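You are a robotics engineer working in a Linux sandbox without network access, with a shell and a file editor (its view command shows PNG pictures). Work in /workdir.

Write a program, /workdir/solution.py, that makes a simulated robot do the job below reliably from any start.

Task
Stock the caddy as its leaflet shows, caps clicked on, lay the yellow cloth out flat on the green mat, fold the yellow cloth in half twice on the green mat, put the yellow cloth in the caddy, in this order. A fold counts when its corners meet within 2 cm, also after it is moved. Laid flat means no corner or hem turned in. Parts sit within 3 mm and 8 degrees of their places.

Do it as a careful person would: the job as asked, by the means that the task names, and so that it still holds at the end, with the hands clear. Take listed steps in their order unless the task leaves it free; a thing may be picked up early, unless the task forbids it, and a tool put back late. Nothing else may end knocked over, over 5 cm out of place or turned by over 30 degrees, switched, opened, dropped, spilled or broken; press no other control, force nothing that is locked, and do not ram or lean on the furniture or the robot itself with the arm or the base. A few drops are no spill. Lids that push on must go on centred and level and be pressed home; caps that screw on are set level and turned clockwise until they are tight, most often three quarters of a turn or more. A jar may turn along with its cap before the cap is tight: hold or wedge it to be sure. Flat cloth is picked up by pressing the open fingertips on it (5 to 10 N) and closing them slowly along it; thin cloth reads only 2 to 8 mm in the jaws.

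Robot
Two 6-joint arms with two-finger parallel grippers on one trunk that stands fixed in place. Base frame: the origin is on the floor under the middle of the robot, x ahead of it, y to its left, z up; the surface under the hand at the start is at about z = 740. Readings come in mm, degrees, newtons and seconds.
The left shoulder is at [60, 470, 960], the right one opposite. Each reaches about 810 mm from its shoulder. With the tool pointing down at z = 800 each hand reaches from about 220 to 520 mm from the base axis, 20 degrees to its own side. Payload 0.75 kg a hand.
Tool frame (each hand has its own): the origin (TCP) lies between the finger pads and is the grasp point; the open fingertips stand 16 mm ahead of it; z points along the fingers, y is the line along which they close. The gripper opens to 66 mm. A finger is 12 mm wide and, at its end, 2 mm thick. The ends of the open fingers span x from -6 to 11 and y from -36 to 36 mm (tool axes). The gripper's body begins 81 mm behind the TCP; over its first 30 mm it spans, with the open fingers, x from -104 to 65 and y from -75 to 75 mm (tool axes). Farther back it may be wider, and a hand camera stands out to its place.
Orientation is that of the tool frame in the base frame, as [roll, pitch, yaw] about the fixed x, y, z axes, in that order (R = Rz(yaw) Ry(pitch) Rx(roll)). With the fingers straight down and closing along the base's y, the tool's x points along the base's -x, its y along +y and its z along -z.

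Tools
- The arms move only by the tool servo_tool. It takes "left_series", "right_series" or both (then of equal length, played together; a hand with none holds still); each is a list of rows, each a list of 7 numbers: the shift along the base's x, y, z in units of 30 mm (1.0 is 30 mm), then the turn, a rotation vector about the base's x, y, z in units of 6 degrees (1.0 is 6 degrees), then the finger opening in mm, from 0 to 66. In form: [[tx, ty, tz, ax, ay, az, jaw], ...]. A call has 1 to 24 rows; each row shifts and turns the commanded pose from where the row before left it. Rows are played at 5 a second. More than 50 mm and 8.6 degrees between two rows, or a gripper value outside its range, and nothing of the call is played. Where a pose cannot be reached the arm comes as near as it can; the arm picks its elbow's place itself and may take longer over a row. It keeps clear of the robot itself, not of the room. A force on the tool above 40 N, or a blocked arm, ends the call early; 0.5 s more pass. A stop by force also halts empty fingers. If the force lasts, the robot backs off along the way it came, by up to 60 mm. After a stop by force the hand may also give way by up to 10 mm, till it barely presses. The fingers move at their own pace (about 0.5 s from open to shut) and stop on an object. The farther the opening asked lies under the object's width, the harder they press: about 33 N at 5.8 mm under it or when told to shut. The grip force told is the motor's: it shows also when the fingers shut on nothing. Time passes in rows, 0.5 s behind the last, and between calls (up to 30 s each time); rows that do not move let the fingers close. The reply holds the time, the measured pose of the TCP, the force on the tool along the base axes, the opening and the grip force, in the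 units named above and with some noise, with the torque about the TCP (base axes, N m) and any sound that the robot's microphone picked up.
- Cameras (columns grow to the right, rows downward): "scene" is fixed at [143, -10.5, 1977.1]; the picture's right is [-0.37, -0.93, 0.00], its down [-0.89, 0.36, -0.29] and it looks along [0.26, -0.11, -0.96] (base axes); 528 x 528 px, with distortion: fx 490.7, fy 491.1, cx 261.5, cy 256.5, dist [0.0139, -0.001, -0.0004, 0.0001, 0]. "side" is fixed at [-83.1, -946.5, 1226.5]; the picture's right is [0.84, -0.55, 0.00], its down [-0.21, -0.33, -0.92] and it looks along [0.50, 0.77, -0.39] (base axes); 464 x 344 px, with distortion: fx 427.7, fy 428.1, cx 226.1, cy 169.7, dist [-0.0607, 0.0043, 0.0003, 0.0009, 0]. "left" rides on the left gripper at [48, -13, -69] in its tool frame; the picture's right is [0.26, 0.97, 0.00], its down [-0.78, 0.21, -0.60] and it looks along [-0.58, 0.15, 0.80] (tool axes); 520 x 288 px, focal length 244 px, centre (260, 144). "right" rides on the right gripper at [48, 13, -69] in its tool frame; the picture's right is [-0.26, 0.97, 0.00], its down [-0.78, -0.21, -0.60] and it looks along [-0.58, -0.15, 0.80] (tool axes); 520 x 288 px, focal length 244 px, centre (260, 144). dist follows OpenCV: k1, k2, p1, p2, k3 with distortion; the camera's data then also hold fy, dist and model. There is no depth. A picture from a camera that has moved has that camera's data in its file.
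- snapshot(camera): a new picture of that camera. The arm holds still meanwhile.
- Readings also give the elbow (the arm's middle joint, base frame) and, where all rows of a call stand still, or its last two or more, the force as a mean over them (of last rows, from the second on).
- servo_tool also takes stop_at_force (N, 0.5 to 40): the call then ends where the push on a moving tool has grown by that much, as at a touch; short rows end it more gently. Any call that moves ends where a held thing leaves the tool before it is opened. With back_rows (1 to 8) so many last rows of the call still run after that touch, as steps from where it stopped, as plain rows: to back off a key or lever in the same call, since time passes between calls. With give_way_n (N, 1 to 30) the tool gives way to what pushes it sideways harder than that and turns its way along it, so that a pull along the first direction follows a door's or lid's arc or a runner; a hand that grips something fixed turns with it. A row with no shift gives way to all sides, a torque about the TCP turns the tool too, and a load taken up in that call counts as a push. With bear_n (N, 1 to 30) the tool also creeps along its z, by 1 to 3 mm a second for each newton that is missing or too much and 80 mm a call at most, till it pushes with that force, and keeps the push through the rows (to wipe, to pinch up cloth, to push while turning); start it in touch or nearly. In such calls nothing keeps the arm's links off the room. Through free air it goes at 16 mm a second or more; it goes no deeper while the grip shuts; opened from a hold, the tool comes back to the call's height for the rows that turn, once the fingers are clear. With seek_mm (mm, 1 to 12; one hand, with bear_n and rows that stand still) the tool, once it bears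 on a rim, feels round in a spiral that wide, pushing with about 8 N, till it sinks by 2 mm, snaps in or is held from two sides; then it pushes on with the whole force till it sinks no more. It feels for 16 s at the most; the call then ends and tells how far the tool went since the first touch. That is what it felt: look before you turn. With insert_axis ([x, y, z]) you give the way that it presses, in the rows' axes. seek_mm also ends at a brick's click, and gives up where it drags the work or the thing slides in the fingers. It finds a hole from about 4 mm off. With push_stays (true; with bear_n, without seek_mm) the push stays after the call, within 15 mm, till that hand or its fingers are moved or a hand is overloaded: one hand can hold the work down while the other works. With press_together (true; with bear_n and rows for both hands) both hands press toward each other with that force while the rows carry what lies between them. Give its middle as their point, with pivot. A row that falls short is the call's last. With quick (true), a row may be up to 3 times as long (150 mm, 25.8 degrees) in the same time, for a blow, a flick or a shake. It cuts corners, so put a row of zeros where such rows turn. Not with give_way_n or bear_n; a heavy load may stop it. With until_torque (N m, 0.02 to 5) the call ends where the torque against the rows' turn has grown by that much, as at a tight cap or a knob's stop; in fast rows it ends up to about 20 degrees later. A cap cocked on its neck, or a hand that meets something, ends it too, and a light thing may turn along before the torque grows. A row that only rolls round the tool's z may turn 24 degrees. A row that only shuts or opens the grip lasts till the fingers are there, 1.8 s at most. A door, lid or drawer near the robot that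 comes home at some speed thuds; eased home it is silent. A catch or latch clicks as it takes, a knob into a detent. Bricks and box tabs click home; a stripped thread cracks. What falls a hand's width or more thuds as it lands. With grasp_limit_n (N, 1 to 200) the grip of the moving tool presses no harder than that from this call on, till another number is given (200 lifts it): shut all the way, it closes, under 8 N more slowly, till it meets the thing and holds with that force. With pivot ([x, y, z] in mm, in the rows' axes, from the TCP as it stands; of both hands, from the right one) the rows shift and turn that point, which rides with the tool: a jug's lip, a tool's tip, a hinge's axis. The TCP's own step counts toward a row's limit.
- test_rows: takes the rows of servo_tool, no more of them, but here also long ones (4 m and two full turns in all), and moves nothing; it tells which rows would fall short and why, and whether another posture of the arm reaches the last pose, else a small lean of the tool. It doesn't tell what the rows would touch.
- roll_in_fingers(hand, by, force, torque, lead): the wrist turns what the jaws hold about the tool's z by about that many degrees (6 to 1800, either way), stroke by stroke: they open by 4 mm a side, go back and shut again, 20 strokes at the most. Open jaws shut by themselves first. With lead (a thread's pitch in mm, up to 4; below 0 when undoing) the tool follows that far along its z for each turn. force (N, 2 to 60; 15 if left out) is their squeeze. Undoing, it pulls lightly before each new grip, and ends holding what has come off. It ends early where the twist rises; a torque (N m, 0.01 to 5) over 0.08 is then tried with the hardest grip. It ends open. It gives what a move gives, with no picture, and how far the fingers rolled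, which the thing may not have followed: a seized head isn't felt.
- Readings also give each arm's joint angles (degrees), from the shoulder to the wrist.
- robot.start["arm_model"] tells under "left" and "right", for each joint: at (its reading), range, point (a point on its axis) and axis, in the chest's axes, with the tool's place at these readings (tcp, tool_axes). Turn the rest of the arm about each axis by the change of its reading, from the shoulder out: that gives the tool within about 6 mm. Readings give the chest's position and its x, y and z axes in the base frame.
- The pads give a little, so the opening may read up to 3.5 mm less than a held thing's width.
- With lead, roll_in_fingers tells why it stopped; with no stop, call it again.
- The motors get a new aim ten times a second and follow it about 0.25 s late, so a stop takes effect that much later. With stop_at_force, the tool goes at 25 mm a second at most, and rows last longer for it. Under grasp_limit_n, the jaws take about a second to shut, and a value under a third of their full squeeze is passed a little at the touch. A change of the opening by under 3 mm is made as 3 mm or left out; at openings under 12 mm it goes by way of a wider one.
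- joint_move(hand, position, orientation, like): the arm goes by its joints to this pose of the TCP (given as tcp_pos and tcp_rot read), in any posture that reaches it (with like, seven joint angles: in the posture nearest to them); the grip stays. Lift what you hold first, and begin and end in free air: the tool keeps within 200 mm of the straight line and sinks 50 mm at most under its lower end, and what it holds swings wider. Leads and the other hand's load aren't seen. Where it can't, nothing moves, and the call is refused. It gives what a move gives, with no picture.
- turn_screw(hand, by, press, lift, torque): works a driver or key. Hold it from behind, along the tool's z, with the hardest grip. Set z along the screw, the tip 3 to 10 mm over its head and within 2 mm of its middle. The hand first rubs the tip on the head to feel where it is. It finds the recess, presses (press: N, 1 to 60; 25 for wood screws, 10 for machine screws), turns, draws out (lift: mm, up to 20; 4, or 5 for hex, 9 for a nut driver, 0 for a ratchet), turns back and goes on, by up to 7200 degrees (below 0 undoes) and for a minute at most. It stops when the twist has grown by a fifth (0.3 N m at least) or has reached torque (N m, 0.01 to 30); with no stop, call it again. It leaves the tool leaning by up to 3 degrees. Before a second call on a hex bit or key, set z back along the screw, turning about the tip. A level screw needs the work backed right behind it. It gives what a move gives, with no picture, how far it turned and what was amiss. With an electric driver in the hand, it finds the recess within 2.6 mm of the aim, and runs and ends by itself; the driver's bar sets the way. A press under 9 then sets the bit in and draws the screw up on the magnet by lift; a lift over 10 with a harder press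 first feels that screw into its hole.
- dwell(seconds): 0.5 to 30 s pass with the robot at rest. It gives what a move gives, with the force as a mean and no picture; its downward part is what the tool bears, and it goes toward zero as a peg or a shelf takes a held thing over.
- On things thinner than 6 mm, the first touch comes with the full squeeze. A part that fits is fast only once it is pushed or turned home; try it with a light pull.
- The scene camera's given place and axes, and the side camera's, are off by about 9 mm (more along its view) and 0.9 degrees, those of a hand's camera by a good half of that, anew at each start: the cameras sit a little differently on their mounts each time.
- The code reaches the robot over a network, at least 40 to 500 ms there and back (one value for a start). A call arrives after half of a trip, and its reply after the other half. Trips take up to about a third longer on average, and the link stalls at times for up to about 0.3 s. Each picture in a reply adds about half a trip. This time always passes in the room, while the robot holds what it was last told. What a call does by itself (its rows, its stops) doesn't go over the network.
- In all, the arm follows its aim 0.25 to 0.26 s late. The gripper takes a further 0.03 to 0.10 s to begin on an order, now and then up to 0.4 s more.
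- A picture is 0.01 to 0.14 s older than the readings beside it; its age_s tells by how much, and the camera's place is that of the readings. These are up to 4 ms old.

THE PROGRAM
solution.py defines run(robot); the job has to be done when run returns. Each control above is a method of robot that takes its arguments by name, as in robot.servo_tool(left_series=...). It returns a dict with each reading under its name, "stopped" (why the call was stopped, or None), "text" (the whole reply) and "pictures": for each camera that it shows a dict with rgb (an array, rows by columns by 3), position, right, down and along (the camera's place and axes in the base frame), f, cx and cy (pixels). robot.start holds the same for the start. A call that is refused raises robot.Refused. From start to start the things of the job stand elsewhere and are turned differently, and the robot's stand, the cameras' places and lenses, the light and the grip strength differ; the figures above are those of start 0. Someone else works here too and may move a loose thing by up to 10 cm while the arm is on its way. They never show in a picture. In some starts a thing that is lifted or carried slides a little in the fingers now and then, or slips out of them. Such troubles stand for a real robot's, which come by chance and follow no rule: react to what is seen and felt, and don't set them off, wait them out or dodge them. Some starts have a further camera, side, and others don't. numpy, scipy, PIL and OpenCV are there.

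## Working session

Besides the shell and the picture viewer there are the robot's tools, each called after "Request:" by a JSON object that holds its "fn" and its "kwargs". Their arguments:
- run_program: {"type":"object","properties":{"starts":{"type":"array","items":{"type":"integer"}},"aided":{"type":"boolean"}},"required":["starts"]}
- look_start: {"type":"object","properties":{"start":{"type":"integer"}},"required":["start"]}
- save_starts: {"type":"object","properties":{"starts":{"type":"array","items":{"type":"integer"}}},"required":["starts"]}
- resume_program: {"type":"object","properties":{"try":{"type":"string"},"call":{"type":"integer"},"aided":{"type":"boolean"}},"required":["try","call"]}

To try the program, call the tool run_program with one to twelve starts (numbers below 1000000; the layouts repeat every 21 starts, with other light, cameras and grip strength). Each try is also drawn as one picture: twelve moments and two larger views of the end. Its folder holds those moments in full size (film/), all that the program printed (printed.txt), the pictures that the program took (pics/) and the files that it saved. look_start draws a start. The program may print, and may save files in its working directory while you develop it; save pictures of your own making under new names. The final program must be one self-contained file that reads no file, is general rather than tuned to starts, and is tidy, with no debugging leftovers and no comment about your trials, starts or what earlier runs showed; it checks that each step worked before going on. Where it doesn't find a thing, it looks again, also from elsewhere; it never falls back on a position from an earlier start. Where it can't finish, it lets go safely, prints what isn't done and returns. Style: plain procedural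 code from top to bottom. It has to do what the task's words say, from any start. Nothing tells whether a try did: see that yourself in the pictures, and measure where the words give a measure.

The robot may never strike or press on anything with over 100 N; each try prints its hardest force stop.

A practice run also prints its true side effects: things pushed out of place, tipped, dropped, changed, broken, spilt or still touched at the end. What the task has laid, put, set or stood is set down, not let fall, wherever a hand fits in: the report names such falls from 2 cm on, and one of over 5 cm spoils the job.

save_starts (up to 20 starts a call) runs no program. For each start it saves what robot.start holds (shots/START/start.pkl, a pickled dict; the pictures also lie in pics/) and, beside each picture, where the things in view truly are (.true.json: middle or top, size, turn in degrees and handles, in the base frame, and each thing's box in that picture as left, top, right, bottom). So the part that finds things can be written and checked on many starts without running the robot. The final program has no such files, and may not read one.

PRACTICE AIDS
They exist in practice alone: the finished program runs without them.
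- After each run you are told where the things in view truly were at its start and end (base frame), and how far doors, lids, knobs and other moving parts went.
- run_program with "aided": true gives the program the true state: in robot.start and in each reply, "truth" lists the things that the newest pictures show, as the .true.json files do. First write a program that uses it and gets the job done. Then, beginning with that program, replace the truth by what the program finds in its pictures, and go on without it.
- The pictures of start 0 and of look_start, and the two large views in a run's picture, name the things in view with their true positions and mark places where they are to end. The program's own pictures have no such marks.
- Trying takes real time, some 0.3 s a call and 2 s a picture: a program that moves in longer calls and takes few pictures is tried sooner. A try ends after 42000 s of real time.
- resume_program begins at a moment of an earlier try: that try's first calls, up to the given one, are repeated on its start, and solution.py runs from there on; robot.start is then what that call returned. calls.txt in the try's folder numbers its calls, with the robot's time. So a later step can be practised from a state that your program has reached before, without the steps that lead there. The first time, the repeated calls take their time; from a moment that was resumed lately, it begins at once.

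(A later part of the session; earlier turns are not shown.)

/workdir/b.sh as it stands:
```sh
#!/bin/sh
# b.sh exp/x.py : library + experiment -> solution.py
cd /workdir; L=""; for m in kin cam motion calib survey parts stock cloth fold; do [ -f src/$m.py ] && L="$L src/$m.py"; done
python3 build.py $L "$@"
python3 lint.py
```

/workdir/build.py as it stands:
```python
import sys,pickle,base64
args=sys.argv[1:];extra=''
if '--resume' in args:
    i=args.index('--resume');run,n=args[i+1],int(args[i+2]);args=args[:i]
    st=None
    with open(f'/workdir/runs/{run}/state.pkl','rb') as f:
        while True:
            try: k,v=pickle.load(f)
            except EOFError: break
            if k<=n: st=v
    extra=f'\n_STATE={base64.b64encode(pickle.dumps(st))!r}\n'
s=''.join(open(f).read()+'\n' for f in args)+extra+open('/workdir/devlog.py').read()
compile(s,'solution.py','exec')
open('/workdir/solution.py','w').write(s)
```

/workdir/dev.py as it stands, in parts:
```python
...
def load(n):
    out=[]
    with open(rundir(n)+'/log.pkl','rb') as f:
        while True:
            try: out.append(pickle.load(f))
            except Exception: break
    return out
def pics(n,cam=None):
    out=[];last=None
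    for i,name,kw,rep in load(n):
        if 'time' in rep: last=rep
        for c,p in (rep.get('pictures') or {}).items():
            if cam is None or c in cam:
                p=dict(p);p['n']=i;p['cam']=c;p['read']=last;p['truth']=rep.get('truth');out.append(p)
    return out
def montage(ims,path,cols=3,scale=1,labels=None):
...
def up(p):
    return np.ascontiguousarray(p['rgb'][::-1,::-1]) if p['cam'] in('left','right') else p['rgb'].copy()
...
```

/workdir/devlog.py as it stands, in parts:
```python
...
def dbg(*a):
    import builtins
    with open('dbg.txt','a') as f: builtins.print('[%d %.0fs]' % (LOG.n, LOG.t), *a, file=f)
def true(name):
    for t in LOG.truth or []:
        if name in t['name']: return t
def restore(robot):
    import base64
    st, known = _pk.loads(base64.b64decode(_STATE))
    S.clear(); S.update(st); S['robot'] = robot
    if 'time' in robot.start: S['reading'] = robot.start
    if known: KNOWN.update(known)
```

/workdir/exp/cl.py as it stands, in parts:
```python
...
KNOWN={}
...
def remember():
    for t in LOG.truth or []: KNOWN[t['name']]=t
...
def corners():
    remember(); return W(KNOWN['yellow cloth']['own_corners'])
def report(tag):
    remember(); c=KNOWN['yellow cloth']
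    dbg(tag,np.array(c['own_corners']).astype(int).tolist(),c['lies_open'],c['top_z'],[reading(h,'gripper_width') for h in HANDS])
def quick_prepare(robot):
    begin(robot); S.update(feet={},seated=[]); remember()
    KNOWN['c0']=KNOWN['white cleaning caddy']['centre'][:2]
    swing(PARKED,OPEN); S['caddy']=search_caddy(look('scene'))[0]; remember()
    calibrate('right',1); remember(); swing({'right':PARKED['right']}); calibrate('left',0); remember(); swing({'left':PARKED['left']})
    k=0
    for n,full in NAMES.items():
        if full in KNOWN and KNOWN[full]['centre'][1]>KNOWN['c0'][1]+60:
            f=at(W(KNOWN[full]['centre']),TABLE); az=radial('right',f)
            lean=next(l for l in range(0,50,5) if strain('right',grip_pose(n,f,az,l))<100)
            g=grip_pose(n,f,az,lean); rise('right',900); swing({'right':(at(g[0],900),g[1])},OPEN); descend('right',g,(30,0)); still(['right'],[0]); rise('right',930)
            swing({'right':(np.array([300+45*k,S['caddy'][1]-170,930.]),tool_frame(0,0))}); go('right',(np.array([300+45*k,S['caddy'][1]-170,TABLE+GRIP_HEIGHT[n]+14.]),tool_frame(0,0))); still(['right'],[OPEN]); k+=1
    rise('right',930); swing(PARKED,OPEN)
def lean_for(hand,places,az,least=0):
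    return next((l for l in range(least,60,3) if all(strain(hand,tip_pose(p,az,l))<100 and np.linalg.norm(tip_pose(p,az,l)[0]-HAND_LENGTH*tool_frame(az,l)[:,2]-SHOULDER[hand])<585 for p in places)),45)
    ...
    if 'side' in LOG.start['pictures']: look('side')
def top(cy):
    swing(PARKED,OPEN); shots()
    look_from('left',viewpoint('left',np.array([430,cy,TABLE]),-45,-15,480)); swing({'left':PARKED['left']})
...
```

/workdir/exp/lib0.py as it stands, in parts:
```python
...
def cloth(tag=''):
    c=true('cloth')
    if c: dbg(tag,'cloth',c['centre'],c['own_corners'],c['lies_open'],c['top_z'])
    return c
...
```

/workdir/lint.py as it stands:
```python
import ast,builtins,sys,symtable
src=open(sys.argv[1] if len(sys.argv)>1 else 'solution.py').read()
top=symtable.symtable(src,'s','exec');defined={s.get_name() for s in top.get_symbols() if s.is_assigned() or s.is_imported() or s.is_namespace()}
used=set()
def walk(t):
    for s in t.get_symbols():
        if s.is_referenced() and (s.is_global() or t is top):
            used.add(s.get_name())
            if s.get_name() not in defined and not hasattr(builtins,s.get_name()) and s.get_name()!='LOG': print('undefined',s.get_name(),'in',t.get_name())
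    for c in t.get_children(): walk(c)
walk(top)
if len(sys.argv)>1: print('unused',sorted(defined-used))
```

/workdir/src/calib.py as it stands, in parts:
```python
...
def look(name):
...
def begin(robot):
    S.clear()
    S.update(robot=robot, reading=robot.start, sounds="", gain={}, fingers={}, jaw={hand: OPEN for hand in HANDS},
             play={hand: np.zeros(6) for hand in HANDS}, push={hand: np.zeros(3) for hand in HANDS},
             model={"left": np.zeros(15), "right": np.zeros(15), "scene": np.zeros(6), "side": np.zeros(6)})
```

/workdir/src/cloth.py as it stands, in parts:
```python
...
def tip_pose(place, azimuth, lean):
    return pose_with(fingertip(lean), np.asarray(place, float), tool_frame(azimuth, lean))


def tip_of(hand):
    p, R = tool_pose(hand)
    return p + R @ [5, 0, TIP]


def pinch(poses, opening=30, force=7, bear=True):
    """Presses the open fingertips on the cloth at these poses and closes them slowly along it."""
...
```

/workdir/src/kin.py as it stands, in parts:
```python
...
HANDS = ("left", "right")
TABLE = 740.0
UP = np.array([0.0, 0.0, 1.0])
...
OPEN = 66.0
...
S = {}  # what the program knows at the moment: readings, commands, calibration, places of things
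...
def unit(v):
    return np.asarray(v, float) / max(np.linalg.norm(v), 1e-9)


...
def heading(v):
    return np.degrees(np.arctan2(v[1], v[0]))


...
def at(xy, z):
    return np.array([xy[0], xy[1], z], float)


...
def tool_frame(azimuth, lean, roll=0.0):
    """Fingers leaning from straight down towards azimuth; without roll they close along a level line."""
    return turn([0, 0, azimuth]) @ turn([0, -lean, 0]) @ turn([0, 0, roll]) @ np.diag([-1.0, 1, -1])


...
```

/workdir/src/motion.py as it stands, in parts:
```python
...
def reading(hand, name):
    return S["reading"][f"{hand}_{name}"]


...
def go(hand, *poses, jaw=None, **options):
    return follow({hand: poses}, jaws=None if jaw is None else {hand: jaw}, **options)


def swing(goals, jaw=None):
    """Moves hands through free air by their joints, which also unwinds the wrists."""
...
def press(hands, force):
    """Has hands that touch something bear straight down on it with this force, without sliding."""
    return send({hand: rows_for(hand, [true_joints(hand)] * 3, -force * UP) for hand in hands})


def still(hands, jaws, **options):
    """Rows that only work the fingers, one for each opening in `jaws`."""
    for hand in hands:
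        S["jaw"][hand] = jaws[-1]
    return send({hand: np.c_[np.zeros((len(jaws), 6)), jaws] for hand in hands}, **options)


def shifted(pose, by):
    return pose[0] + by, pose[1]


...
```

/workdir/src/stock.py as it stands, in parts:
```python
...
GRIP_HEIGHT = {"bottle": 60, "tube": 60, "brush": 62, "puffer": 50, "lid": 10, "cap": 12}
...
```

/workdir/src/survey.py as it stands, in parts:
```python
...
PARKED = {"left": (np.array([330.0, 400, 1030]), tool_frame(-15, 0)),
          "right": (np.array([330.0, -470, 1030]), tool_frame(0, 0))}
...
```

```bash
cd /workdir; cat > cs.py <<'E'
import sys,re
f=open(f'/workdir/runs/{sys.argv[1]}_start{sys.argv[2]}/dbg.txt').read();a=int(sys.argv[3]) if len(sys.argv)>3 else 0;b=int(sys.argv[4]) if len(sys.argv)>4 else 1e9
f=re.sub(r'\n(?!\[\d+ \d+s\])',' ',f)
for l in f.split('\n'):
    m=re.match(r'\[(\d+) (\d+)s\] (.*)',l)
    if not m or not a<=int(m[1])<=b or m[3].startswith(('calib','w ')): continue
    t=re.sub(r'\s+',' ',m[3].replace('array','').replace('[ ','[').replace(',','').replace("'",'').replace('np.float64','')).replace('[ ','[').replace('] [','|').strip()
    print(m[1],t[:230])
E
python3 cs.py 012 15; python3 cs.py 012 7
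```

```text
36 start [[451 11 741|421 -64 752|611 -95 741|497 40 741]] 0.27 795.0 [66.1 65.9]
43 pinch [(right ([4.4 1.9 -2.5]) 0.0 [-3.0 -1.4 10.9]) (left ([8.9 -0.1 1.1]) 1.6 [5.5 -6.6 11.4])]
44 pinched [[451 11 741|421 -49 743|611 -103 741|497 40 741]] 0.26 793.0 [1.6 0.0]
45 STOP None [(left hand out of reach approached as far as the arm can row 6 (row 6: the arm is stretched; short by 11.0 mm and 0.0 degrees)) (right hand out of reach approached as far as the arm can row 6 (row 6: the arm is stretche
47 lifted [[393 -60 741|417 -53 947|559 -90 741|496 40 741]] 0.29 957.0 [1.6 0.0]
48 STOP None [(right hand out of reach approached as far as the arm can row 6 (row 6: the arm is stretched; short by 9.0 mm and 1.0 degrees))]
50 up [[577 77 777|496 102 1028|498 116 772|509 24 741]] 0.14 1038.0 [1.6 0.0]
51 half 105 [521.3 144.8 1043.6|521.2 -62.2 1047.4|15.2 -10.4 4.9|13.3 12.0 3.6]
52 half 112 [521.9 146.4 1042.6|523.6 -68.8 1042.6|15.6 -10.0 4.1|18.7 17.0 8.2]
59 laid [[548 139 757|293 152 764|558 138 741|546 64 741]] 0.29 780.0 [1.6 0.0]
61 released [[548 140 757|282 166 749|559 139 741|546 64 741]] 0.3 778.0 [24.7 25.0]
67 flat [[548 140 757|282 166 749|559 139 741|546 64 741]] 0.3 778.0 [65.5 65.5]
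68 STOP None [(right hand out of reach approached as far as the arm can row 19 (row 19: joint 2 at its end (1 is at the shoulder); short by 44.0 mm and 3.0 degrees))]
71 STOP None [(right hand out of reach approached as far as the arm can row 1 (row 1: joint 2 at its end (1 is at the shoulder); short by 9.0 mm and 0.0 degrees))]
72 STOP stopped in row 2 (right hand): the force on the tool passed its limit at 40 N (the readings are from after the stop); the commanded pose is now the measured one [(right hand out of reach approached as far as the arm can row 1
73 STOP None [(right hand out of reach approached as far as the arm can row 2 (row 2: joint 2 at its end (1 is at the shoulder); short by 12.0 mm and 0.0 degrees))]
74 STOP None [(right hand out of reach approached as far as the arm can row 12 (row 12: joint 2 at its end (1 is at the shoulder); short by 0.0 mm and 0.0 degrees))]
74 pinch [(left ([3.6 13.8 8.1]) 0.0 [-0.1 -0.1 4.0]) (right ([27.5 -65.1 60.5]) 0.0 [2.5 3.8 2.0])]
75 STOP None [(right hand out of reach approached as far as the arm can row 1 (row 1: joint 2 at its end (1 is at the shoulder); short by 30.0 mm and 1.0 degrees))]
75 pinched [[547 138 752|282 166 749|558 138 741|546 64 741]] 0.3 779.0 [0.0 0.0]
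77 STOP None [(right hand out of reach approached as far as the arm can row 1 (row 1: joint 2 at its end (1 is at the shoulder); short by 17.0 mm and 1.0 degrees))]
80 mid [[544 139 751|282 166 749|556 138 741|546 64 741]] 0.3 779.0 [0.0 0.0]
81 STOP stopped in row 5 (left hand): the force on the tool passed its limit at 51 N (the readings are from after the stop); the commanded pose is now the measured one []
85 over [[494 177 744|274 164 744|509 167 742|541 89 741]] 0.29 781.0 [0.0 0.0]
87 released [[491 184 744|274 164 744|511 168 741|541 89 741]] 0.3 781.0 [25.0 25.0]
93 fold1 [[491 184 744|274 164 744|511 168 741|541 89 741]] 0.3 781.0 [65.9 66.1]
99 pinch [(left ([3.4 -6.1 1.4]) 0.0 [-4.3 2.5 9.9])]
100 pinched [[498 186 744|274 164 744|519 169 741|541 96 741]] 0.29 781.0 [0.0 66.1]
104 mid [[493 187 744|274 164 744|519 168 741|542 94 741]] 0.3 781.0 [0.0 66.1]
108 over [[493 187 744|274 164 744|519 168 741|542 94 741]] 0.3 781.0 [0.0 66.1]
116 fold2 [[493 187 744|274 164 744|519 168 741|542 94 741]] 0.3 781.0 [65.9 66.1]
36 start [[452 72 741|431 -51 750|536 -79 741|547 57 741]] 0.3 797.0 [66.0 65.8]
37 STOP None [(left hand out of reach approached as far as the arm can row 13 (row 13: the arm would meet the other arm; short by 4.0 mm and 0.0 degrees)) (right hand out of reach approached as far as the arm can row 13 (row 13: the 
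40 STOP None [(right hand out of reach approached as far as the arm can row 1 (row 1: the arm would meet the other arm; short by 29.0 mm and 0.0 degrees))]
41 STOP None [(right hand out of reach approached as far as the arm can row 4 (row 4: the arm would meet the other arm; short by 16.0 mm and 0.0 degrees))]
42 STOP None [(right hand out of reach approached as far as the arm can row 1 (row 1: the arm would meet the other arm; short by 15.0 mm and 0.0 degrees))]
43 pinch [(right ([4.9 -5.5 25.7]) 0.0 [-6.4 -6.3 9.5]) (left ([1.8 6.1 -1.3]) 2.6 [-5.1 9.3 10.7])]
44 pinched [[452 72 741|437 -37 740|537 -79 741|547 57 741]] 0.29 797.0 [2.4 0.0]
45 STOP stopped in row 4 (left hand): the force on the tool passed its limit at 40 N (the readings are from after the stop); the commanded pose is now the measured one []
47 lifted [[452 71 741|428 -30 747|537 -79 741|547 57 741]] 0.3 796.0 [2.4 0.0]
48 STOP None [(left hand out of reach approached as far as the arm can row 1 (row 1: the arm would meet the other arm; short by 27.0 mm and 1.0 degrees))]
50 up [[452 71 741|423 -28 747|537 -79 741|547 57 741]] 0.3 796.0 [2.4 0.0]
51 STOP None [(right hand out of reach approached as far as the arm can row 10 (row 10: the arm is stretched; short by 24.0 mm and 1.0 degrees))]
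51 half 105 [535.3 143.2 1043.4|529.7 -57.4 1039. |0.8 -1.1 -5.8|-3.0 -3.3 -0.3]
58 laid [[463 173 741|287 146 752|490 201 775|525 130 741]] 0.33 786.0 [2.4 0.0]
60 released [[463 173 741|259 141 741|491 202 774|525 130 741]] 0.35 777.0 [25.3 25.1]
66 flat [[463 173 741|259 141 741|491 202 774|525 130 741]] 0.35 777.0 [65.3 65.8]
72 STOP None [(right hand out of reach approached as far as the arm can "row 1 (row 1: the arm would meet the robots body; short by 12.0 mm and 1.0 degrees)")]
73 pinch [(left ([7.4 -3.4 0.4]) 0.0 [-4.9 4.3 11.6]) (right ([9.9 0. -5.2]) 0.0 [-0.7 -7.5 9.6])]
74 STOP stopped in row 1 (right hand): the arm was blocked (hand on something outside); the commanded pose is now the measured one [(right hand out of reach approached as far as the arm can "row 1 (row 1: the arm would meet the robot
74 pinched [[465 174 741|245 142 736|481 200 756|526 130 741]] 0.36 774.0 [0.0 0.0]
79 mid [[465 174 741|247 142 736|483 202 760|526 130 741]] 0.36 774.0 [0.0 0.0]
80 STOP None [(right hand out of reach approached as far as the arm can row 6 (row 6: joint 2 at its end (1 is at the shoulder); short by 20.0 mm and 0.0 degrees))]
84 over [[465 174 741|247 142 736|483 202 760|526 130 741]] 0.36 774.0 [0.0 0.0]
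86 released [[465 174 741|247 142 736|483 202 760|526 130 741]] 0.36 774.0 [25.1 24.9]
92 fold1 [[465 174 741|247 142 736|483 202 760|526 130 741]] 0.36 774.0 [66.0 66.0]
98 pinch [(left ([-0.4 -8. 0.7]) 0.0 [-11.2 5.4 10.2])]
99 pinched [[465 174 741|250 141 738|486 203 757|535 130 741]] 0.38 771.0 [0.0 66.0]
103 mid [[465 174 741|250 141 738|487 203 757|535 130 741]] 0.38 771.0 [0.0 66.0]
107 over [[465 174 741|250 141 738|487 203 757|535 130 741]] 0.38 771.0 [0.0 66.0]
115 fold2 [[465 174 741|250 141 738|487 203 757|535 130 741]] 0.38 771.0 [66.0 66.0]
```

View /workdir/runs/012_start15/film.png

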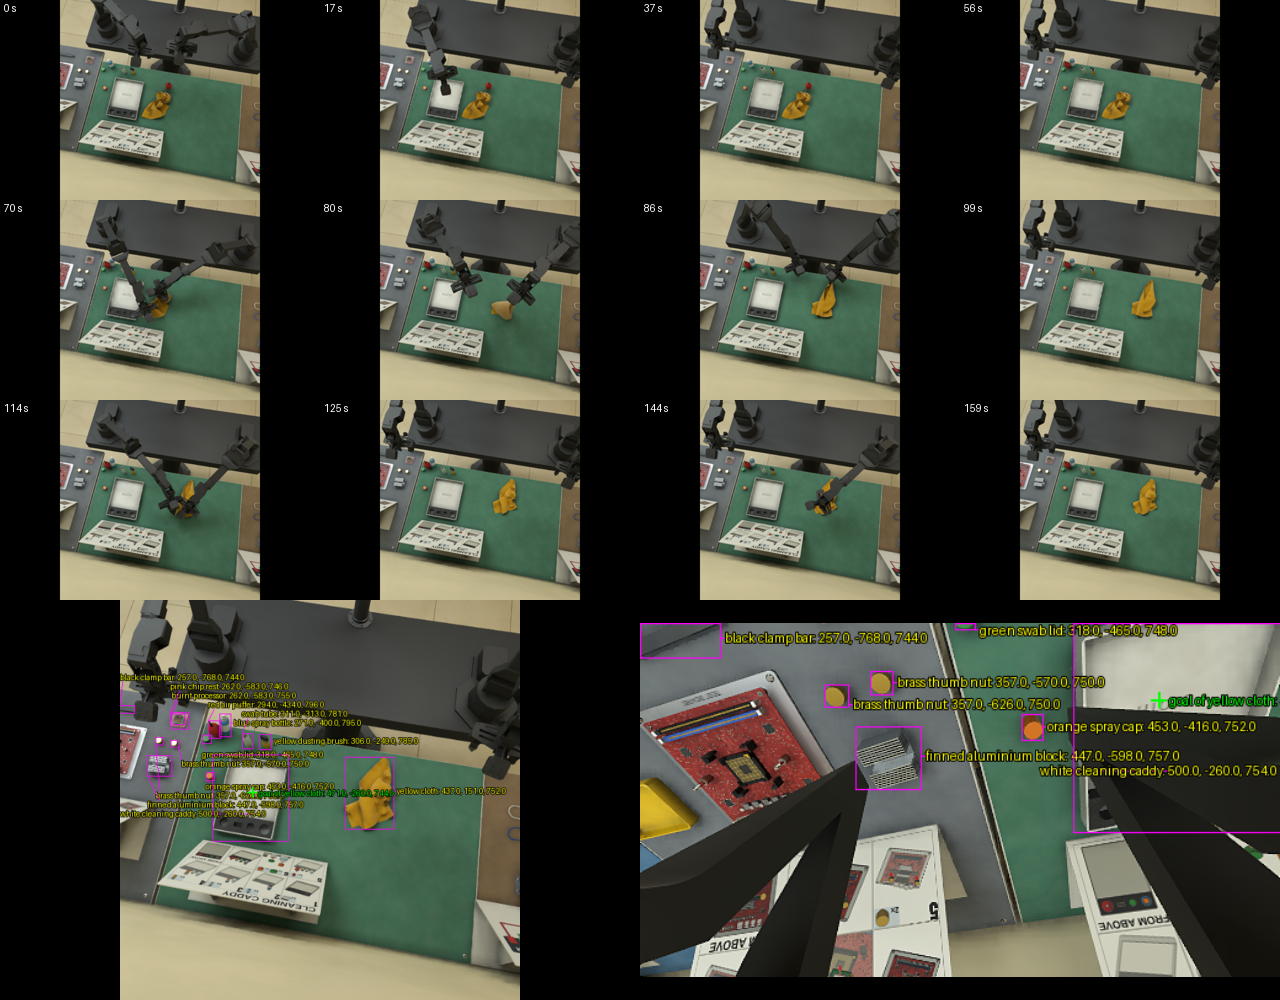

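```bash
cd /workdir && for s in 1 6; do python3 cs.py 012 $s | grep -E "pinch|start|up|flat" | cut -c1-150; done; python3 - <<'E'
from dev import *
L=load('runs/012_start15')
for i,name,kw,rep in L[41:45]:
    print(i,name,{k:(len(v) if 'series' in k else v) for k,v in kw.items()},rep['time'],rep['right_tcp_pos'],rep['right_contact_force'],[ (k,v) for k,v in rep.items() if not k.startswith(('left_','right_','chest','text','truth','time','pictures'))])
P=[p for p in pics('runs/012_start15') if 36<p['n']<68]
print([(p['n'],p['cam']) for p in P])
montage([up(p) for p in P if p['cam']!='scene'][:9],'v/a.jpg',3,1,[p['n'] for p in P if p['cam']!='scene'])
E
```

```text
54 start [[458 3 741|438 -77 749|621 -75 741|522 33 741]] 0.27 796.0 [66.1 65.8]
62 pinch [(right ([-8. -13.3 25.7]) 0.0 [-2.1 -1.2 2.5]) (left ([-5.3 8.8 1.6]) 0.0 [6.7 -8.5 5.3])]
63 pinched [[458 2 741|436 -78 741|621 -75 741|522 33 741]] 0.28 795.0 [0.0 0.0]
69 up [[458 88 930|539 69 1010|513 64 822|472 167 772]] 0.15 1034.0 [0.0 0.0]
86 flat [[352 162 741|302 123 742|488 119 744|443 206 741]] 0.28 796.0 [65.5 66.1]
94 pinch [(left ([-0.3 0.5 6.6]) 16.1 [-1.8 -0.1 0.6]) (right ([20. -12. -0.6]) 17.5 [-6.5 -14.3 3.8])]
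95 pinched [[352 162 741|304 122 742|489 118 740|444 206 741]] 0.28 791.0 [2.1 0.0]
120 pinch [(left ([-4.2 -2. 0.4]) 3.5 [-1.0 0.0 16.4])]
121 pinched [[345 162 741|297 115 741|487 115 741|442 209 747]] 0.24 785.0 [0.0 65.5]
45 start [[463 108 741|424 38 754|586 -8 741|534 128 742]] 0.29 793.0 [66.0 65.8]
53 pinch [(right ([1.1 -3.3 -2. ]) 1.5 [-2.2 -3.3 7.9]) (left ([-7. 8. 16.7]) 0.0 [2.4 -2.3 2.5])]
54 pinched [[463 108 741|422 39 751|586 -9 741|534 128 743]] 0.29 792.0 [0.0 0.0]
60 up [[463 108 741|422 39 751|582 -15 741|535 128 743]] 0.29 792.0 [0.0 0.0]
80 flat [[463 108 741|422 39 751|582 -15 741|535 128 743]] 0.29 792.0 [65.8 66.0]
88 pinch [(left ([6.6 0.9 3.6]) 8.5 [-3.9 4.4 10.6]) (right ([-2.7 2. -1.6]) 1.8 [-1.7 -4.1 7.2])]
89 pinched [[457 110 741|426 28 750|582 -15 741|537 129 741]] 0.3 782.0 [7.5 1.8]
114 pinch [(left ([0.5 -0.6 -0.2]) 0.0 [-2.3 1.7 10.2])]
115 pinched [[444 146 742|480 37 748|582 -12 741|534 125 741]] 0.27 804.0 [0.0 66.0]
41 servo_tool {'right_series': 1, 'left_series': 1} 64.1 [595.7, -79.2, 775.0] [-3.4, -3.2, 3.5] [('stopped', None), ("left joints allow a turn about the tool's z of", [170.0, -170.0]), ("right joints allow a turn about the tool's z of", [170.0, -170.0])]
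42 servo_tool {'right_series': 1, 'left_series': 1} 65.2 [595.7, -79.8, 768.0] [1.4, 1.4, 3.5] [('stopped', None), ("left joints allow a turn about the tool's z of", [170.0, -170.0]), ("right joints allow a turn about the tool's z of", [170.0, -170.0])]
43 servo_tool {'right_series': 13, 'left_series': 13, 'bear_n': 7, 'insert_axis': [0, 0, -1], 'grasp_limit_n': 200} 70.2 [599.4, -78.7, 762.2] [-3.0, -1.4, 10.9] [('stopped', None), ("left joints allow a turn about the tool's z of", [170.0, -170.0]), ("right joints allow a turn about the tool's z of", [170.0, -170.0])]
44 servo_tool {'right_series': 1, 'left_series': 1} 71.3 [593.3, -83.1, 762.6] [13.1, 9.3, -1.5] [('stopped', None), ("left joints allow a turn about the tool's z of", [170.0, -170.0]), ("right joints allow a turn about the tool's z of", [170.0, -170.0])]
[(38, 'left'), (39, 'right'), (46, 'scene'), (47, 'side'), (49, 'scene'), (50, 'side'), (53, 'scene'), (54, 'side'), (55, 'left'), (56, 'right'), (58, 'scene'), (59, 'side'), (63, 'scene'), (64, 'side'), (66, 'left')]
```

View /workdir/v/a.jpg

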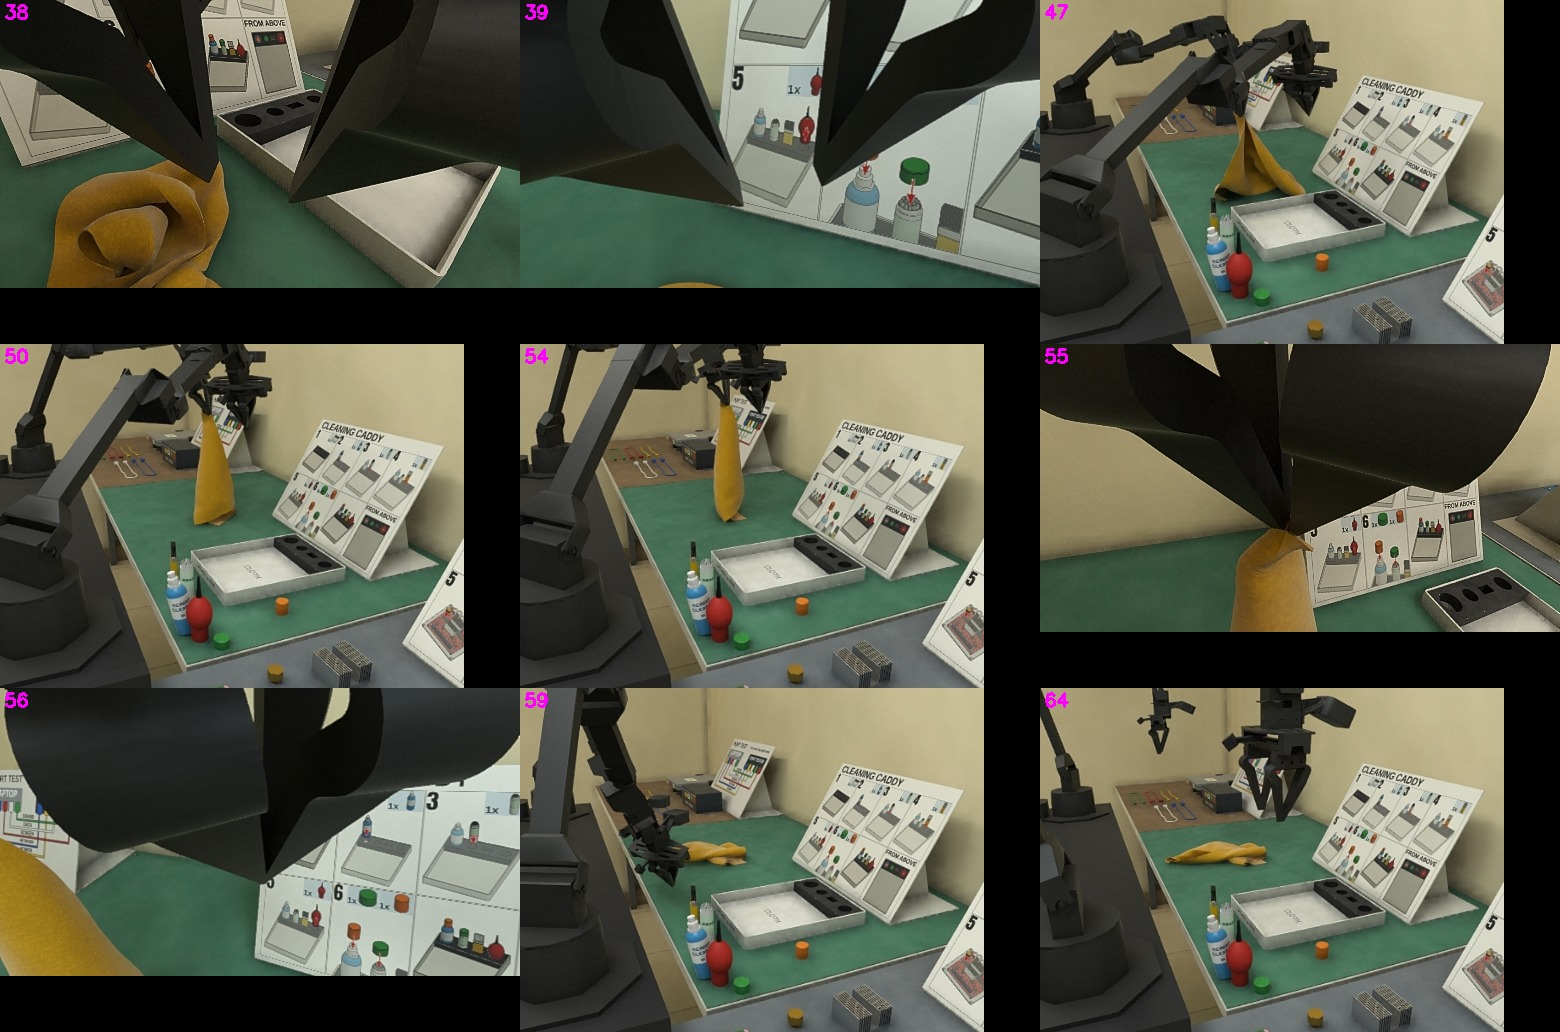

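```bash
cd /workdir
cat > mkcal.py <<'E'
import glob,re,json,numpy as np
tab={}
for d in sorted(glob.glob('runs/0*_start*')):
    try: f=open(d+'/dbg.txt').read()
    except: continue
    if int(d[5:8])<10: continue
    f=re.sub(r'\n(?!\[\d+ \d+s\])',' ',f);s=int(d.split('start')[1]);e={}
    for l in f.split('\n'):
        m=re.search(r'calib (\w+) \[(.*?)\] \[(.*?)\] .* (\[[^\[]*\])$',l)
        if m: e[m[1]]=([float(x) for x in m[2].split()],json.loads(m[4]));e['caddy']=[float(x) for x in m[3].split()]
    if len(e)==3 and s<20:
        T={}
        for g in glob.glob(f'shots/{s}/pics/*.true.json'):
            for t in json.load(open(g))['things']: T[t['name']]=t
        e['things']={n:{'centre':t['centre']} for n,t in T.items() if any(k in n for k in('spray','swab','dusting','puffer','white cleaning'))}
        e['start']=s;tab[str([int(v) for v in T['yellow cloth']['centre'][:2]])]=e
open('exp/tab.py','w').write('TAB='+repr(tab)+'\n');print(sorted(e['start'] for e in tab.values()))
E
python3 mkcal.py; python3 - <<'E'
s=open('/workdir/exp/cl.py').read()
a=s.index('def quick_prepare');b=s.index('    k=0\n')
s=s[:a]+'''def quick_prepare(robot,clear=True):
    begin(robot); S.update(feet={},seated=[]); remember()
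    e=TAB[str([int(v) for v in KNOWN['yellow cloth']['centre'][:2]])]; KNOWN.update(e['things']); KNOWN['start']=e['start']
    KNOWN['c0']=KNOWN['white cleaning caddy']['centre'][:2]; S['caddy']=np.array(e['caddy'])
    for h in HANDS: S['model'][h]=np.array(e[h][0]); S['gain'][h]=np.array(e[h][1])
    swing(PARKED,OPEN)
    if not clear: return
'''+s[b:]
s=s.replace("300+45*k,S['caddy'][1]-170,930.","330+45*k,S['caddy'][1]-290,930.").replace("go('right',(np.array([300+45*k,S['caddy'][1]-170,TABLE+GRIP_HEIGHT[n]+14.]),tool_frame(0,0))); ","")
s=s.replace("330+45*k,S['caddy'][1]-290,930.","290,S['caddy'][1]-190,930.").replace("still(['right'],[OPEN]); k+=1","still(['right'],[OPEN]); k+=1")
s=s.replace("(np.array([290,S['caddy'][1]-190,930.]),tool_frame(0,0))","(np.array([480,S['caddy'][1]-230,900.]),tool_frame(0,0))")
s=s.replace('def top(cy)','def overview(cy)')
open('/workdir/exp/cl.py','w').write(s)
E
cat > exp/c2.py <<'E'
def run(robot):
    quick_prepare(robot); st=KNOWN['start']; h='right'
    # inset, opening, force, bear, lean, step per row
    T={13:[(30,44,7,1,0,4),(40,60,7,1,0,4),(22,30,7,1,0,4),(30,44,7,0,0,4),(22,44,7,1,0,4),(30,30,7,1,0,4)],
       10:[(30,44,7,1,25,4),(40,60,7,1,25,4),(30,44,12,1,25,4),(30,44,10,0,25,4),(22,44,7,1,25,4),(30,30,7,1,25,4)]}[st]
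    look('scene'); c=corners(); d=unit(at(c.mean(0)-c[2],0))
    for inset,opening,force,bear,lean,step in T:
        look('scene'); c=corners(); p=at(c[2]+inset*d,TABLE); az=heading(-d)+(0 if st==13 else 45)
        lean=lean_for(h,[p],az,lean); pose=tip_pose(p,az,lean); report('TRY %s az %d lean %d'%((inset,opening,force,bear),az,lean))
        swing({h:shifted(pose,40*UP)},opening)
        for z in (10,1): go(h,shifted(pose,z*UP),step=26)
        closing=list(np.arange(opening-step,3,-step))+[0,0,0]
        if bear:
            still([h],[opening]*4,bear_n=force,insert_axis=[0,0,-1]); dbg('down',tip_of(h)-p,reading(h,'contact_force')); look(h)
            still([h],[opening]+closing,bear_n=force,insert_axis=[0,0,-1],grasp_limit_n=200)
        else:
            press([h],force); dbg('down',tip_of(h)-p,reading(h,'contact_force')); look(h); still([h],closing,grasp_limit_n=200)
        dbg('shut',tip_of(h)-p,reading(h,'contact_force'),reading(h,'gripper_width')); look(h)
        go(h,shifted(pose,45*UP),step=15); look(h); report('lift')
        go(h,shifted(pose,8*UP),step=25); still([h],[40]); go(h,shifted(pose,50*UP))
E
./b.sh exp/tab.py exp/cl.py exp/c2.py
```

```text
[0, 1, 2, 3, 5, 6, 7, 9, 10, 11, 13, 14, 15, 17, 19]
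undefined _STATE in restore
```

Request:
{"fn": "run_program", "kwargs": {"starts": [13,10], "aided": true}}

```text
start 13: the program ran to its end; ended at 109 s after 96 calls; force stops 0; side effects: clean cloth is still touched; picture: runs/013_start13/film.png
truly, at the start (base frame, mm): blue spray bottle middle [504.0, 33.0, 793.0], turned 24.0 degrees; swab tube middle [326.0, -223.0, 781.0], turned 152.0 degrees; yellow dusting brush middle [424.0, -403.0, 785.0], turned -61.0 degrees; red air puffer middle [382.0, -82.0, 796.0], turned 68.0 degrees; orange spray cap middle [317.0, -281.0, 752.0], turned 93.0 degrees; green swab lid middle [374.0, -415.0, 748.0], turned -58.0 degrees; yellow cloth middle [426.0, 8.0, 758.0], its own corners [[401.0, 60.0, 741.0], [340.0, 4.0, 748.0], [508.0, -81.0, 741.0], [476.0, 65.0, 763.0]], 27% lying open; green mat top [574.0, 15.0, 740.0], turned -90.0 degrees; caddy top [471.0, -260.0, 744.0], turned -90.0 degrees; white cleaning caddy middle [500.0, -260.0, 754.0], turned -90.0 degrees; caddy leaflet middle [753.0, -246.0, 873.0], turned -90.0 degrees; brass thumb nut middle [357.0, -570.0, 750.0], turned -90.0 degrees
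truly, at the end (base frame, mm): blue spray bottle middle [515.0, -514.0, 757.0], turned 72.0 degrees; swab tube middle [326.0, -223.0, 781.0], turned 152.0 degrees; yellow dusting brush middle [424.0, -403.0, 785.0], turned -61.0 degrees; red air puffer middle [468.0, -423.0, 762.0], turned 9.0 degrees; orange spray cap middle [317.0, -281.0, 752.0], turned 93.0 degrees; green swab lid middle [374.0, -415.0, 748.0], turned -58.0 degrees; yellow cloth middle [429.0, 8.0, 757.0], its own corners [[401.0, 60.0, 741.0], [340.0, 4.0, 748.0], [510.0, -80.0, 741.0], [490.0, 73.0, 741.0]], 30% lying open; green mat top [574.0, 15.0, 740.0], turned -90.0 degrees; caddy top [471.0, -260.0, 744.0], turned -90.0 degrees; white cleaning caddy middle [500.0, -260.0, 754.0], turned -90.0 degrees; caddy leaflet middle [753.0, -246.0, 873.0], turned -90.0 degrees; white data lead middle [392.0, 722.0, 743.0]; blue network lead middle [467.0, 723.0, 743.0]

start 10: the program ran to its end; ended at 146 s after 103 calls; force stops 0; side effects: none; picture: runs/013_start10/film.png
truly, at the start (base frame, mm): blue spray bottle middle [306.0, -173.0, 793.0], turned -172.0 degrees; swab tube middle [393.0, -449.0, 781.0], turned -26.0 degrees; yellow dusting brush middle [291.0, -296.0, 785.0], turned -95.0 degrees; red air puffer middle [392.0, -38.0, 796.0], turned 162.0 degrees; orange spray cap middle [290.0, 63.0, 752.0], turned 79.0 degrees; green swab lid middle [281.0, -230.0, 748.0], turned 47.0 degrees; yellow cloth middle [424.0, 20.0, 758.0], its own corners [[393.0, 67.0, 741.0], [338.0, 8.0, 763.0], [504.0, -44.0, 741.0], [445.0, 79.0, 744.0]], 26% lying open; green mat top [574.0, 15.0, 740.0], turned -90.0 degrees; caddy top [471.0, -260.0, 744.0],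 turned -90.0 degrees; white cleaning caddy middle [500.0, -260.0, 754.0], turned -90.0 degrees
truly, at the end (base frame, mm): blue spray bottle middle [590.0, -519.0, 757.0], turned -164.0 degrees; swab tube middle [393.0, -449.0, 781.0], turned -26.0 degrees; yellow dusting brush middle [291.0, -296.0, 785.0], turned -95.0 degrees; red air puffer middle [395.0, -552.0, 762.0], turned 111.0 degrees; orange spray cap middle [461.0, -535.0, 752.0], turned -14.0 degrees; green swab lid middle [281.0, -230.0, 748.0], turned 47.0 degrees; yellow cloth middle [430.0, 7.0, 757.0], its own corners [[390.0, 65.0, 741.0], [338.0, 13.0, 751.0], [495.0, -35.0, 741.0], [469.0, 20.0, 741.0]], 24% lying open; green mat top [574.0, 15.0, 740.0], turned -90.0 degrees; caddy top [471.0, -260.0, 744.0], turned -90.0 degrees; white cleaning caddy middle [500.0, -260.0, 754.0], turned -90.0 degrees; caddy leaflet middle [768.0, -198.0, 873.0], turned -94.0 degrees; white data lead middle [392.0, 722.0, 743.0]
```

```bash
cd /workdir; for s in 13 10; do python3 cs.py 013 $s | sed -E 's/\[\[[^|]*\|[^|]*\|([^|]*)\|.*\]\]/c2 \1/' | cut -c1-110; done; python3 - <<'E'
from dev import *
P=pics('runs/013_start13',['right'])
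montage([up(p)[90:288,130:390] for p in P],'v/a.jpg',6,1.2,[p['n'] for p in P])
E
```

```text
19 TRY (30 44 7 1) az -52 lean 45 c2 508 -81 741 0.3 794.0 [66.1 65.8]
20 STOP None [(right hand out of reach approached as far as the arm can row 14 (row 14: joint 2 at its end (1 
21 STOP None [(right hand out of reach approached as far as the arm can row 1 (row 1: joint 2 at its end (1 is
22 STOP None [(right hand out of reach approached as far as the arm can row 1 (row 1: joint 2 at its end (1 is
23 down [9.8 -49.1 49. |-0.8 -0.7 3.5]
25 STOP None [(right hand out of reach approached as far as the arm can row 4 (row 4: joint 2 at its end (1 is
25 shut [7.5 -52.8 31.7|7.4 11.1 -0.7] 32.5
27 STOP None [(right hand out of reach approached as far as the arm can row 1 (row 1: joint 2 at its end (1 is
28 lift c2 508 -81 741 0.3 794.0 [66.1 0.0]
29 STOP None [(right hand out of reach approached as far as the arm can row 1 (row 1: joint 2 at its end (1 is
31 STOP None [(right hand out of reach approached as far as the arm can row 1 (row 1: joint 2 at its end (1 is
32 TRY (40 60 7 1) az -52 lean 45 c2 508 -81 741 0.3 794.0 [66.1 39.9]
33 STOP None [(right hand out of reach approached as far as the arm can row 1 (row 1: joint 2 at its end (1 is
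34 STOP None [(right hand out of reach approached as far as the arm can row 1 (row 1: joint 2 at its end (1 is
35 STOP None [(right hand out of reach approached as far as the arm can row 1 (row 1: joint 2 at its end (1 is
36 STOP None [(right hand out of reach approached as far as the arm can row 4 (row 4: joint 2 at its end (1 is
36 down [7.2 -50.5 25.9|4.3 5.8 0.9]
38 STOP None [(right hand out of reach approached as far as the arm can row 3 (row 3: joint 2 at its end (1 is
38 shut [4.8 -53.8 13.4|9.1 14.0 -3.2] 52.1
40 STOP None [(right hand out of reach approached as far as the arm can row 1 (row 1: joint 2 at its end (1 is
41 lift c2 509 -80 741 0.29 794.0 [66.1 1.8]
42 STOP None [(right hand out of reach approached as far as the arm can row 1 (row 1: joint 2 at its end (1 is
44 STOP None [(right hand out of reach approached as far as the arm can row 1 (row 1: joint 2 at its end (1 is
45 TRY (22 30 7 1) az -52 lean 45 c2 509 -80 741 0.29 794.0 [66.1 39.9]
46 STOP None [(right hand out of reach approached as far as the arm can row 1 (row 1: joint 2 at its end (1 is
47 STOP None [(right hand out of reach approached as far as the arm can row 1 (row 1: joint 2 at its end (1 is
48 STOP None [(right hand out of reach approached as far as the arm can row 1 (row 1: joint 2 at its end (1 is
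49 STOP None [(right hand out of reach approached as far as the arm can row 3 (row 3: joint 2 at its end (1 is
49 down [-9.5 -32.6 18.1|0.2 -1.6 -0.3]
51 STOP None [(right hand out of reach approached as far as the arm can row 2 (row 2: joint 2 at its end (1 is
51 shut [-10. -33.3 13.8|6.0 8.2 -1.3] 25.9
53 STOP None [(right hand out of reach approached as far as the arm can row 1 (row 1: joint 2 at its end (1 is
54 lift c2 509 -80 741 0.29 794.0 [66.1 2.1]
55 STOP None [(right hand out of reach approached as far as the arm can row 1 (row 1: joint 2 at its end (1 is
57 STOP None [(right hand out of reach approached as far as the arm can row 1 (row 1: joint 2 at its end (1 is
58 TRY (30 44 7 0) az -52 lean 45 c2 509 -80 741 0.29 794.0 [66.1 40.2]
59 STOP None [(right hand out of reach approached as far as the arm can row 1 (row 1: joint 2 at its end (1 is
60 STOP None [(right hand out of reach approached as far as the arm can row 1 (row 1: joint 2 at its end (1 is
61 STOP None [(right hand out of reach approached as far as the arm can row 1 (row 1: joint 2 at its end (1 is
62 down [-11.7 -38. 11.4|8.4 11.6 -4.1]
64 shut [-12.4 -37. 14.3|1.6 0.9 -0.3] 2.1
66 STOP None [(right hand out of reach approached as far as the arm can row 1 (row 1: joint 2 at its end (1 is
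67 lift c2 509 -79 741 0.29 794.0 [66.1 2.1]
68 STOP None [(right hand out of reach approached as far as the arm can row 1 (row 1: joint 2 at its end (1 is
70 STOP None [(right hand out of reach approached as far as the arm can row 1 (row 1: joint 2 at its end (1 is
71 TRY (22 44 7 1) az -52 lean 45 c2 509 -80 741 0.29 794.0 [66.1 40.2]
72 STOP None [(right hand out of reach approached as far as the arm can row 1 (row 1: joint 2 at its end (1 is
73 STOP None [(right hand out of reach approached as far as the arm can row 1 (row 1: joint 2 at its end (1 is
74 STOP None [(right hand out of reach approached as far as the arm can row 1 (row 1: joint 2 at its end (1 is
75 STOP None [(right hand out of reach approached as far as the arm can row 3 (row 3: joint 2 at its end (1 is
75 down [-14.3 -27. 20.3|4.1 7.4 1.5]
77 STOP None [(right hand out of reach approached as far as the arm can row 2 (row 2: joint 2 at its end (1 is
77 shut [-15.5 -30.6 9.8|9.4 13.9 -3.3] 40.2
79 STOP None [(right hand out of reach approached as far as the arm can row 1 (row 1: joint 2 at its end (1 is
80 lift c2 509 -80 741 0.29 794.0 [66.1 2.4]
81 STOP None [(right hand out of reach approached as far as the arm can row 1 (row 1: joint 2 at its end (1 is
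83 STOP None [(right hand out of reach approached as far as the arm can row 1 (row 1: joint 2 at its end (1 is
84 TRY (30 30 7 1) az -52 lean 45 c2 509 -80 741 0.3 794.0 [66.1 40.2]
85 STOP None [(right hand out of reach approached as far as the arm can row 1 (row 1: joint 2 at its end (1 is
86 STOP None [(right hand out of reach approached as far as the arm can row 1 (row 1: joint 2 at its end (1 is
87 STOP None [(right hand out of reach approached as far as the arm can row 1 (row 1: joint 2 at its end (1 is
88 STOP None [(right hand out of reach approached as far as the arm can row 3 (row 3: joint 2 at its end (1 is
88 down [-9.6 -32.4 19.1|6.4 9.3 -1.3]
90 STOP None [(right hand out of reach approached as far as the arm can row 2 (row 2: joint 2 at its end (1 is
90 shut [-10.5 -33.7 12.7|1.4 1.5 -0.3] 26.2
92 STOP None [(right hand out of reach approached as far as the arm can row 1 (row 1: joint 2 at its end (1 is
93 lift c2 510 -79 741 0.29 794.0 [66.1 1.8]
94 STOP None [(right hand out of reach approached as far as the arm can row 1 (row 1: joint 2 at its end (1 is
96 STOP None [(right hand out of reach approached as far as the arm can row 1 (row 1: joint 2 at its end (1 is
20 STOP None [(right hand out of reach approached as far as the arm can row 5 (row 5: the arm is stretched; sh
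26 TRY (30 44 7 1) az 5 lean 25 c2 504 -44 741 0.26 804.0 [65.9 65.9]
30 down [8.6 0.4 2.1|-9.5 -13.8 12.0]
32 STOP stopped in row 10 (right hand): the held thing left the tool; the commanded pose is now the measured o
32 shut [9.4 3.2 1.9|-0.9 -0.9 1.3] 6.9
35 lift c2 505 -47 741 0.25 793.0 [65.9 2.5]
39 TRY (40 60 7 1) az 5 lean 25 c2 505 -48 741 0.26 795.0 [65.9 39.7]
43 down [6.5 3.7 2. |-8.3 -12.4 9.9]
45 STOP stopped in row 15 (right hand): the held thing left the tool; the commanded pose is now the measured o
45 shut [14. 2.5 1.9|0.0 -0.9 1.9] 4.4
48 lift c2 498 -22 741 0.23 812.0 [65.9 3.4]
52 TRY (30 44 12 1) az 5 lean 25 c2 501 -24 741 0.25 799.0 [65.9 40.3]
56 down [8.5 3.8 2.1|-9.6 -12.9 14.3]
58 shut [10.6 9.5 2. |1.0 2.7 14.8] 4.0
61 lift c2 494 -33 741 0.23 807.0 [65.9 3.4]
65 TRY (30 44 10 0) az 5 lean 25 c2 496 -32 741 0.25 799.0 [65.9 40.3]
69 down [5.3 3.7 2.2|0.7 0.9 13.0]
71 shut [3. 6.5 1.9|-4.6 -6.0 11.6] 5.2
74 lift c2 495 -31 741 0.23 832.0 [65.9 3.1]
78 TRY (22 44 7 1) az 5 lean 25 c2 498 -30 741 0.24 805.0 [65.9 40.1]
82 down [6.7 1.7 1.6|-10.1 -12.2 12.2]
84 shut [11.9 -0.4 1.8|-5.3 -6.9 10.9] 3.4
87 lift c2 487 -24 741 0.22 831.0 [65.9 3.4]
91 TRY (30 30 7 1) az 5 lean 25 c2 491 -24 741 0.23 805.0 [65.9 40.3]
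95 down [8.8 4.9 5. |-5.4 -10.1 8.8]
97 shut [8.3 9.7 3.2|-1.9 -2.1 10.1] 6.3
100 lift c2 490 -34 741 0.22 802.0 [65.9 4.2]
```

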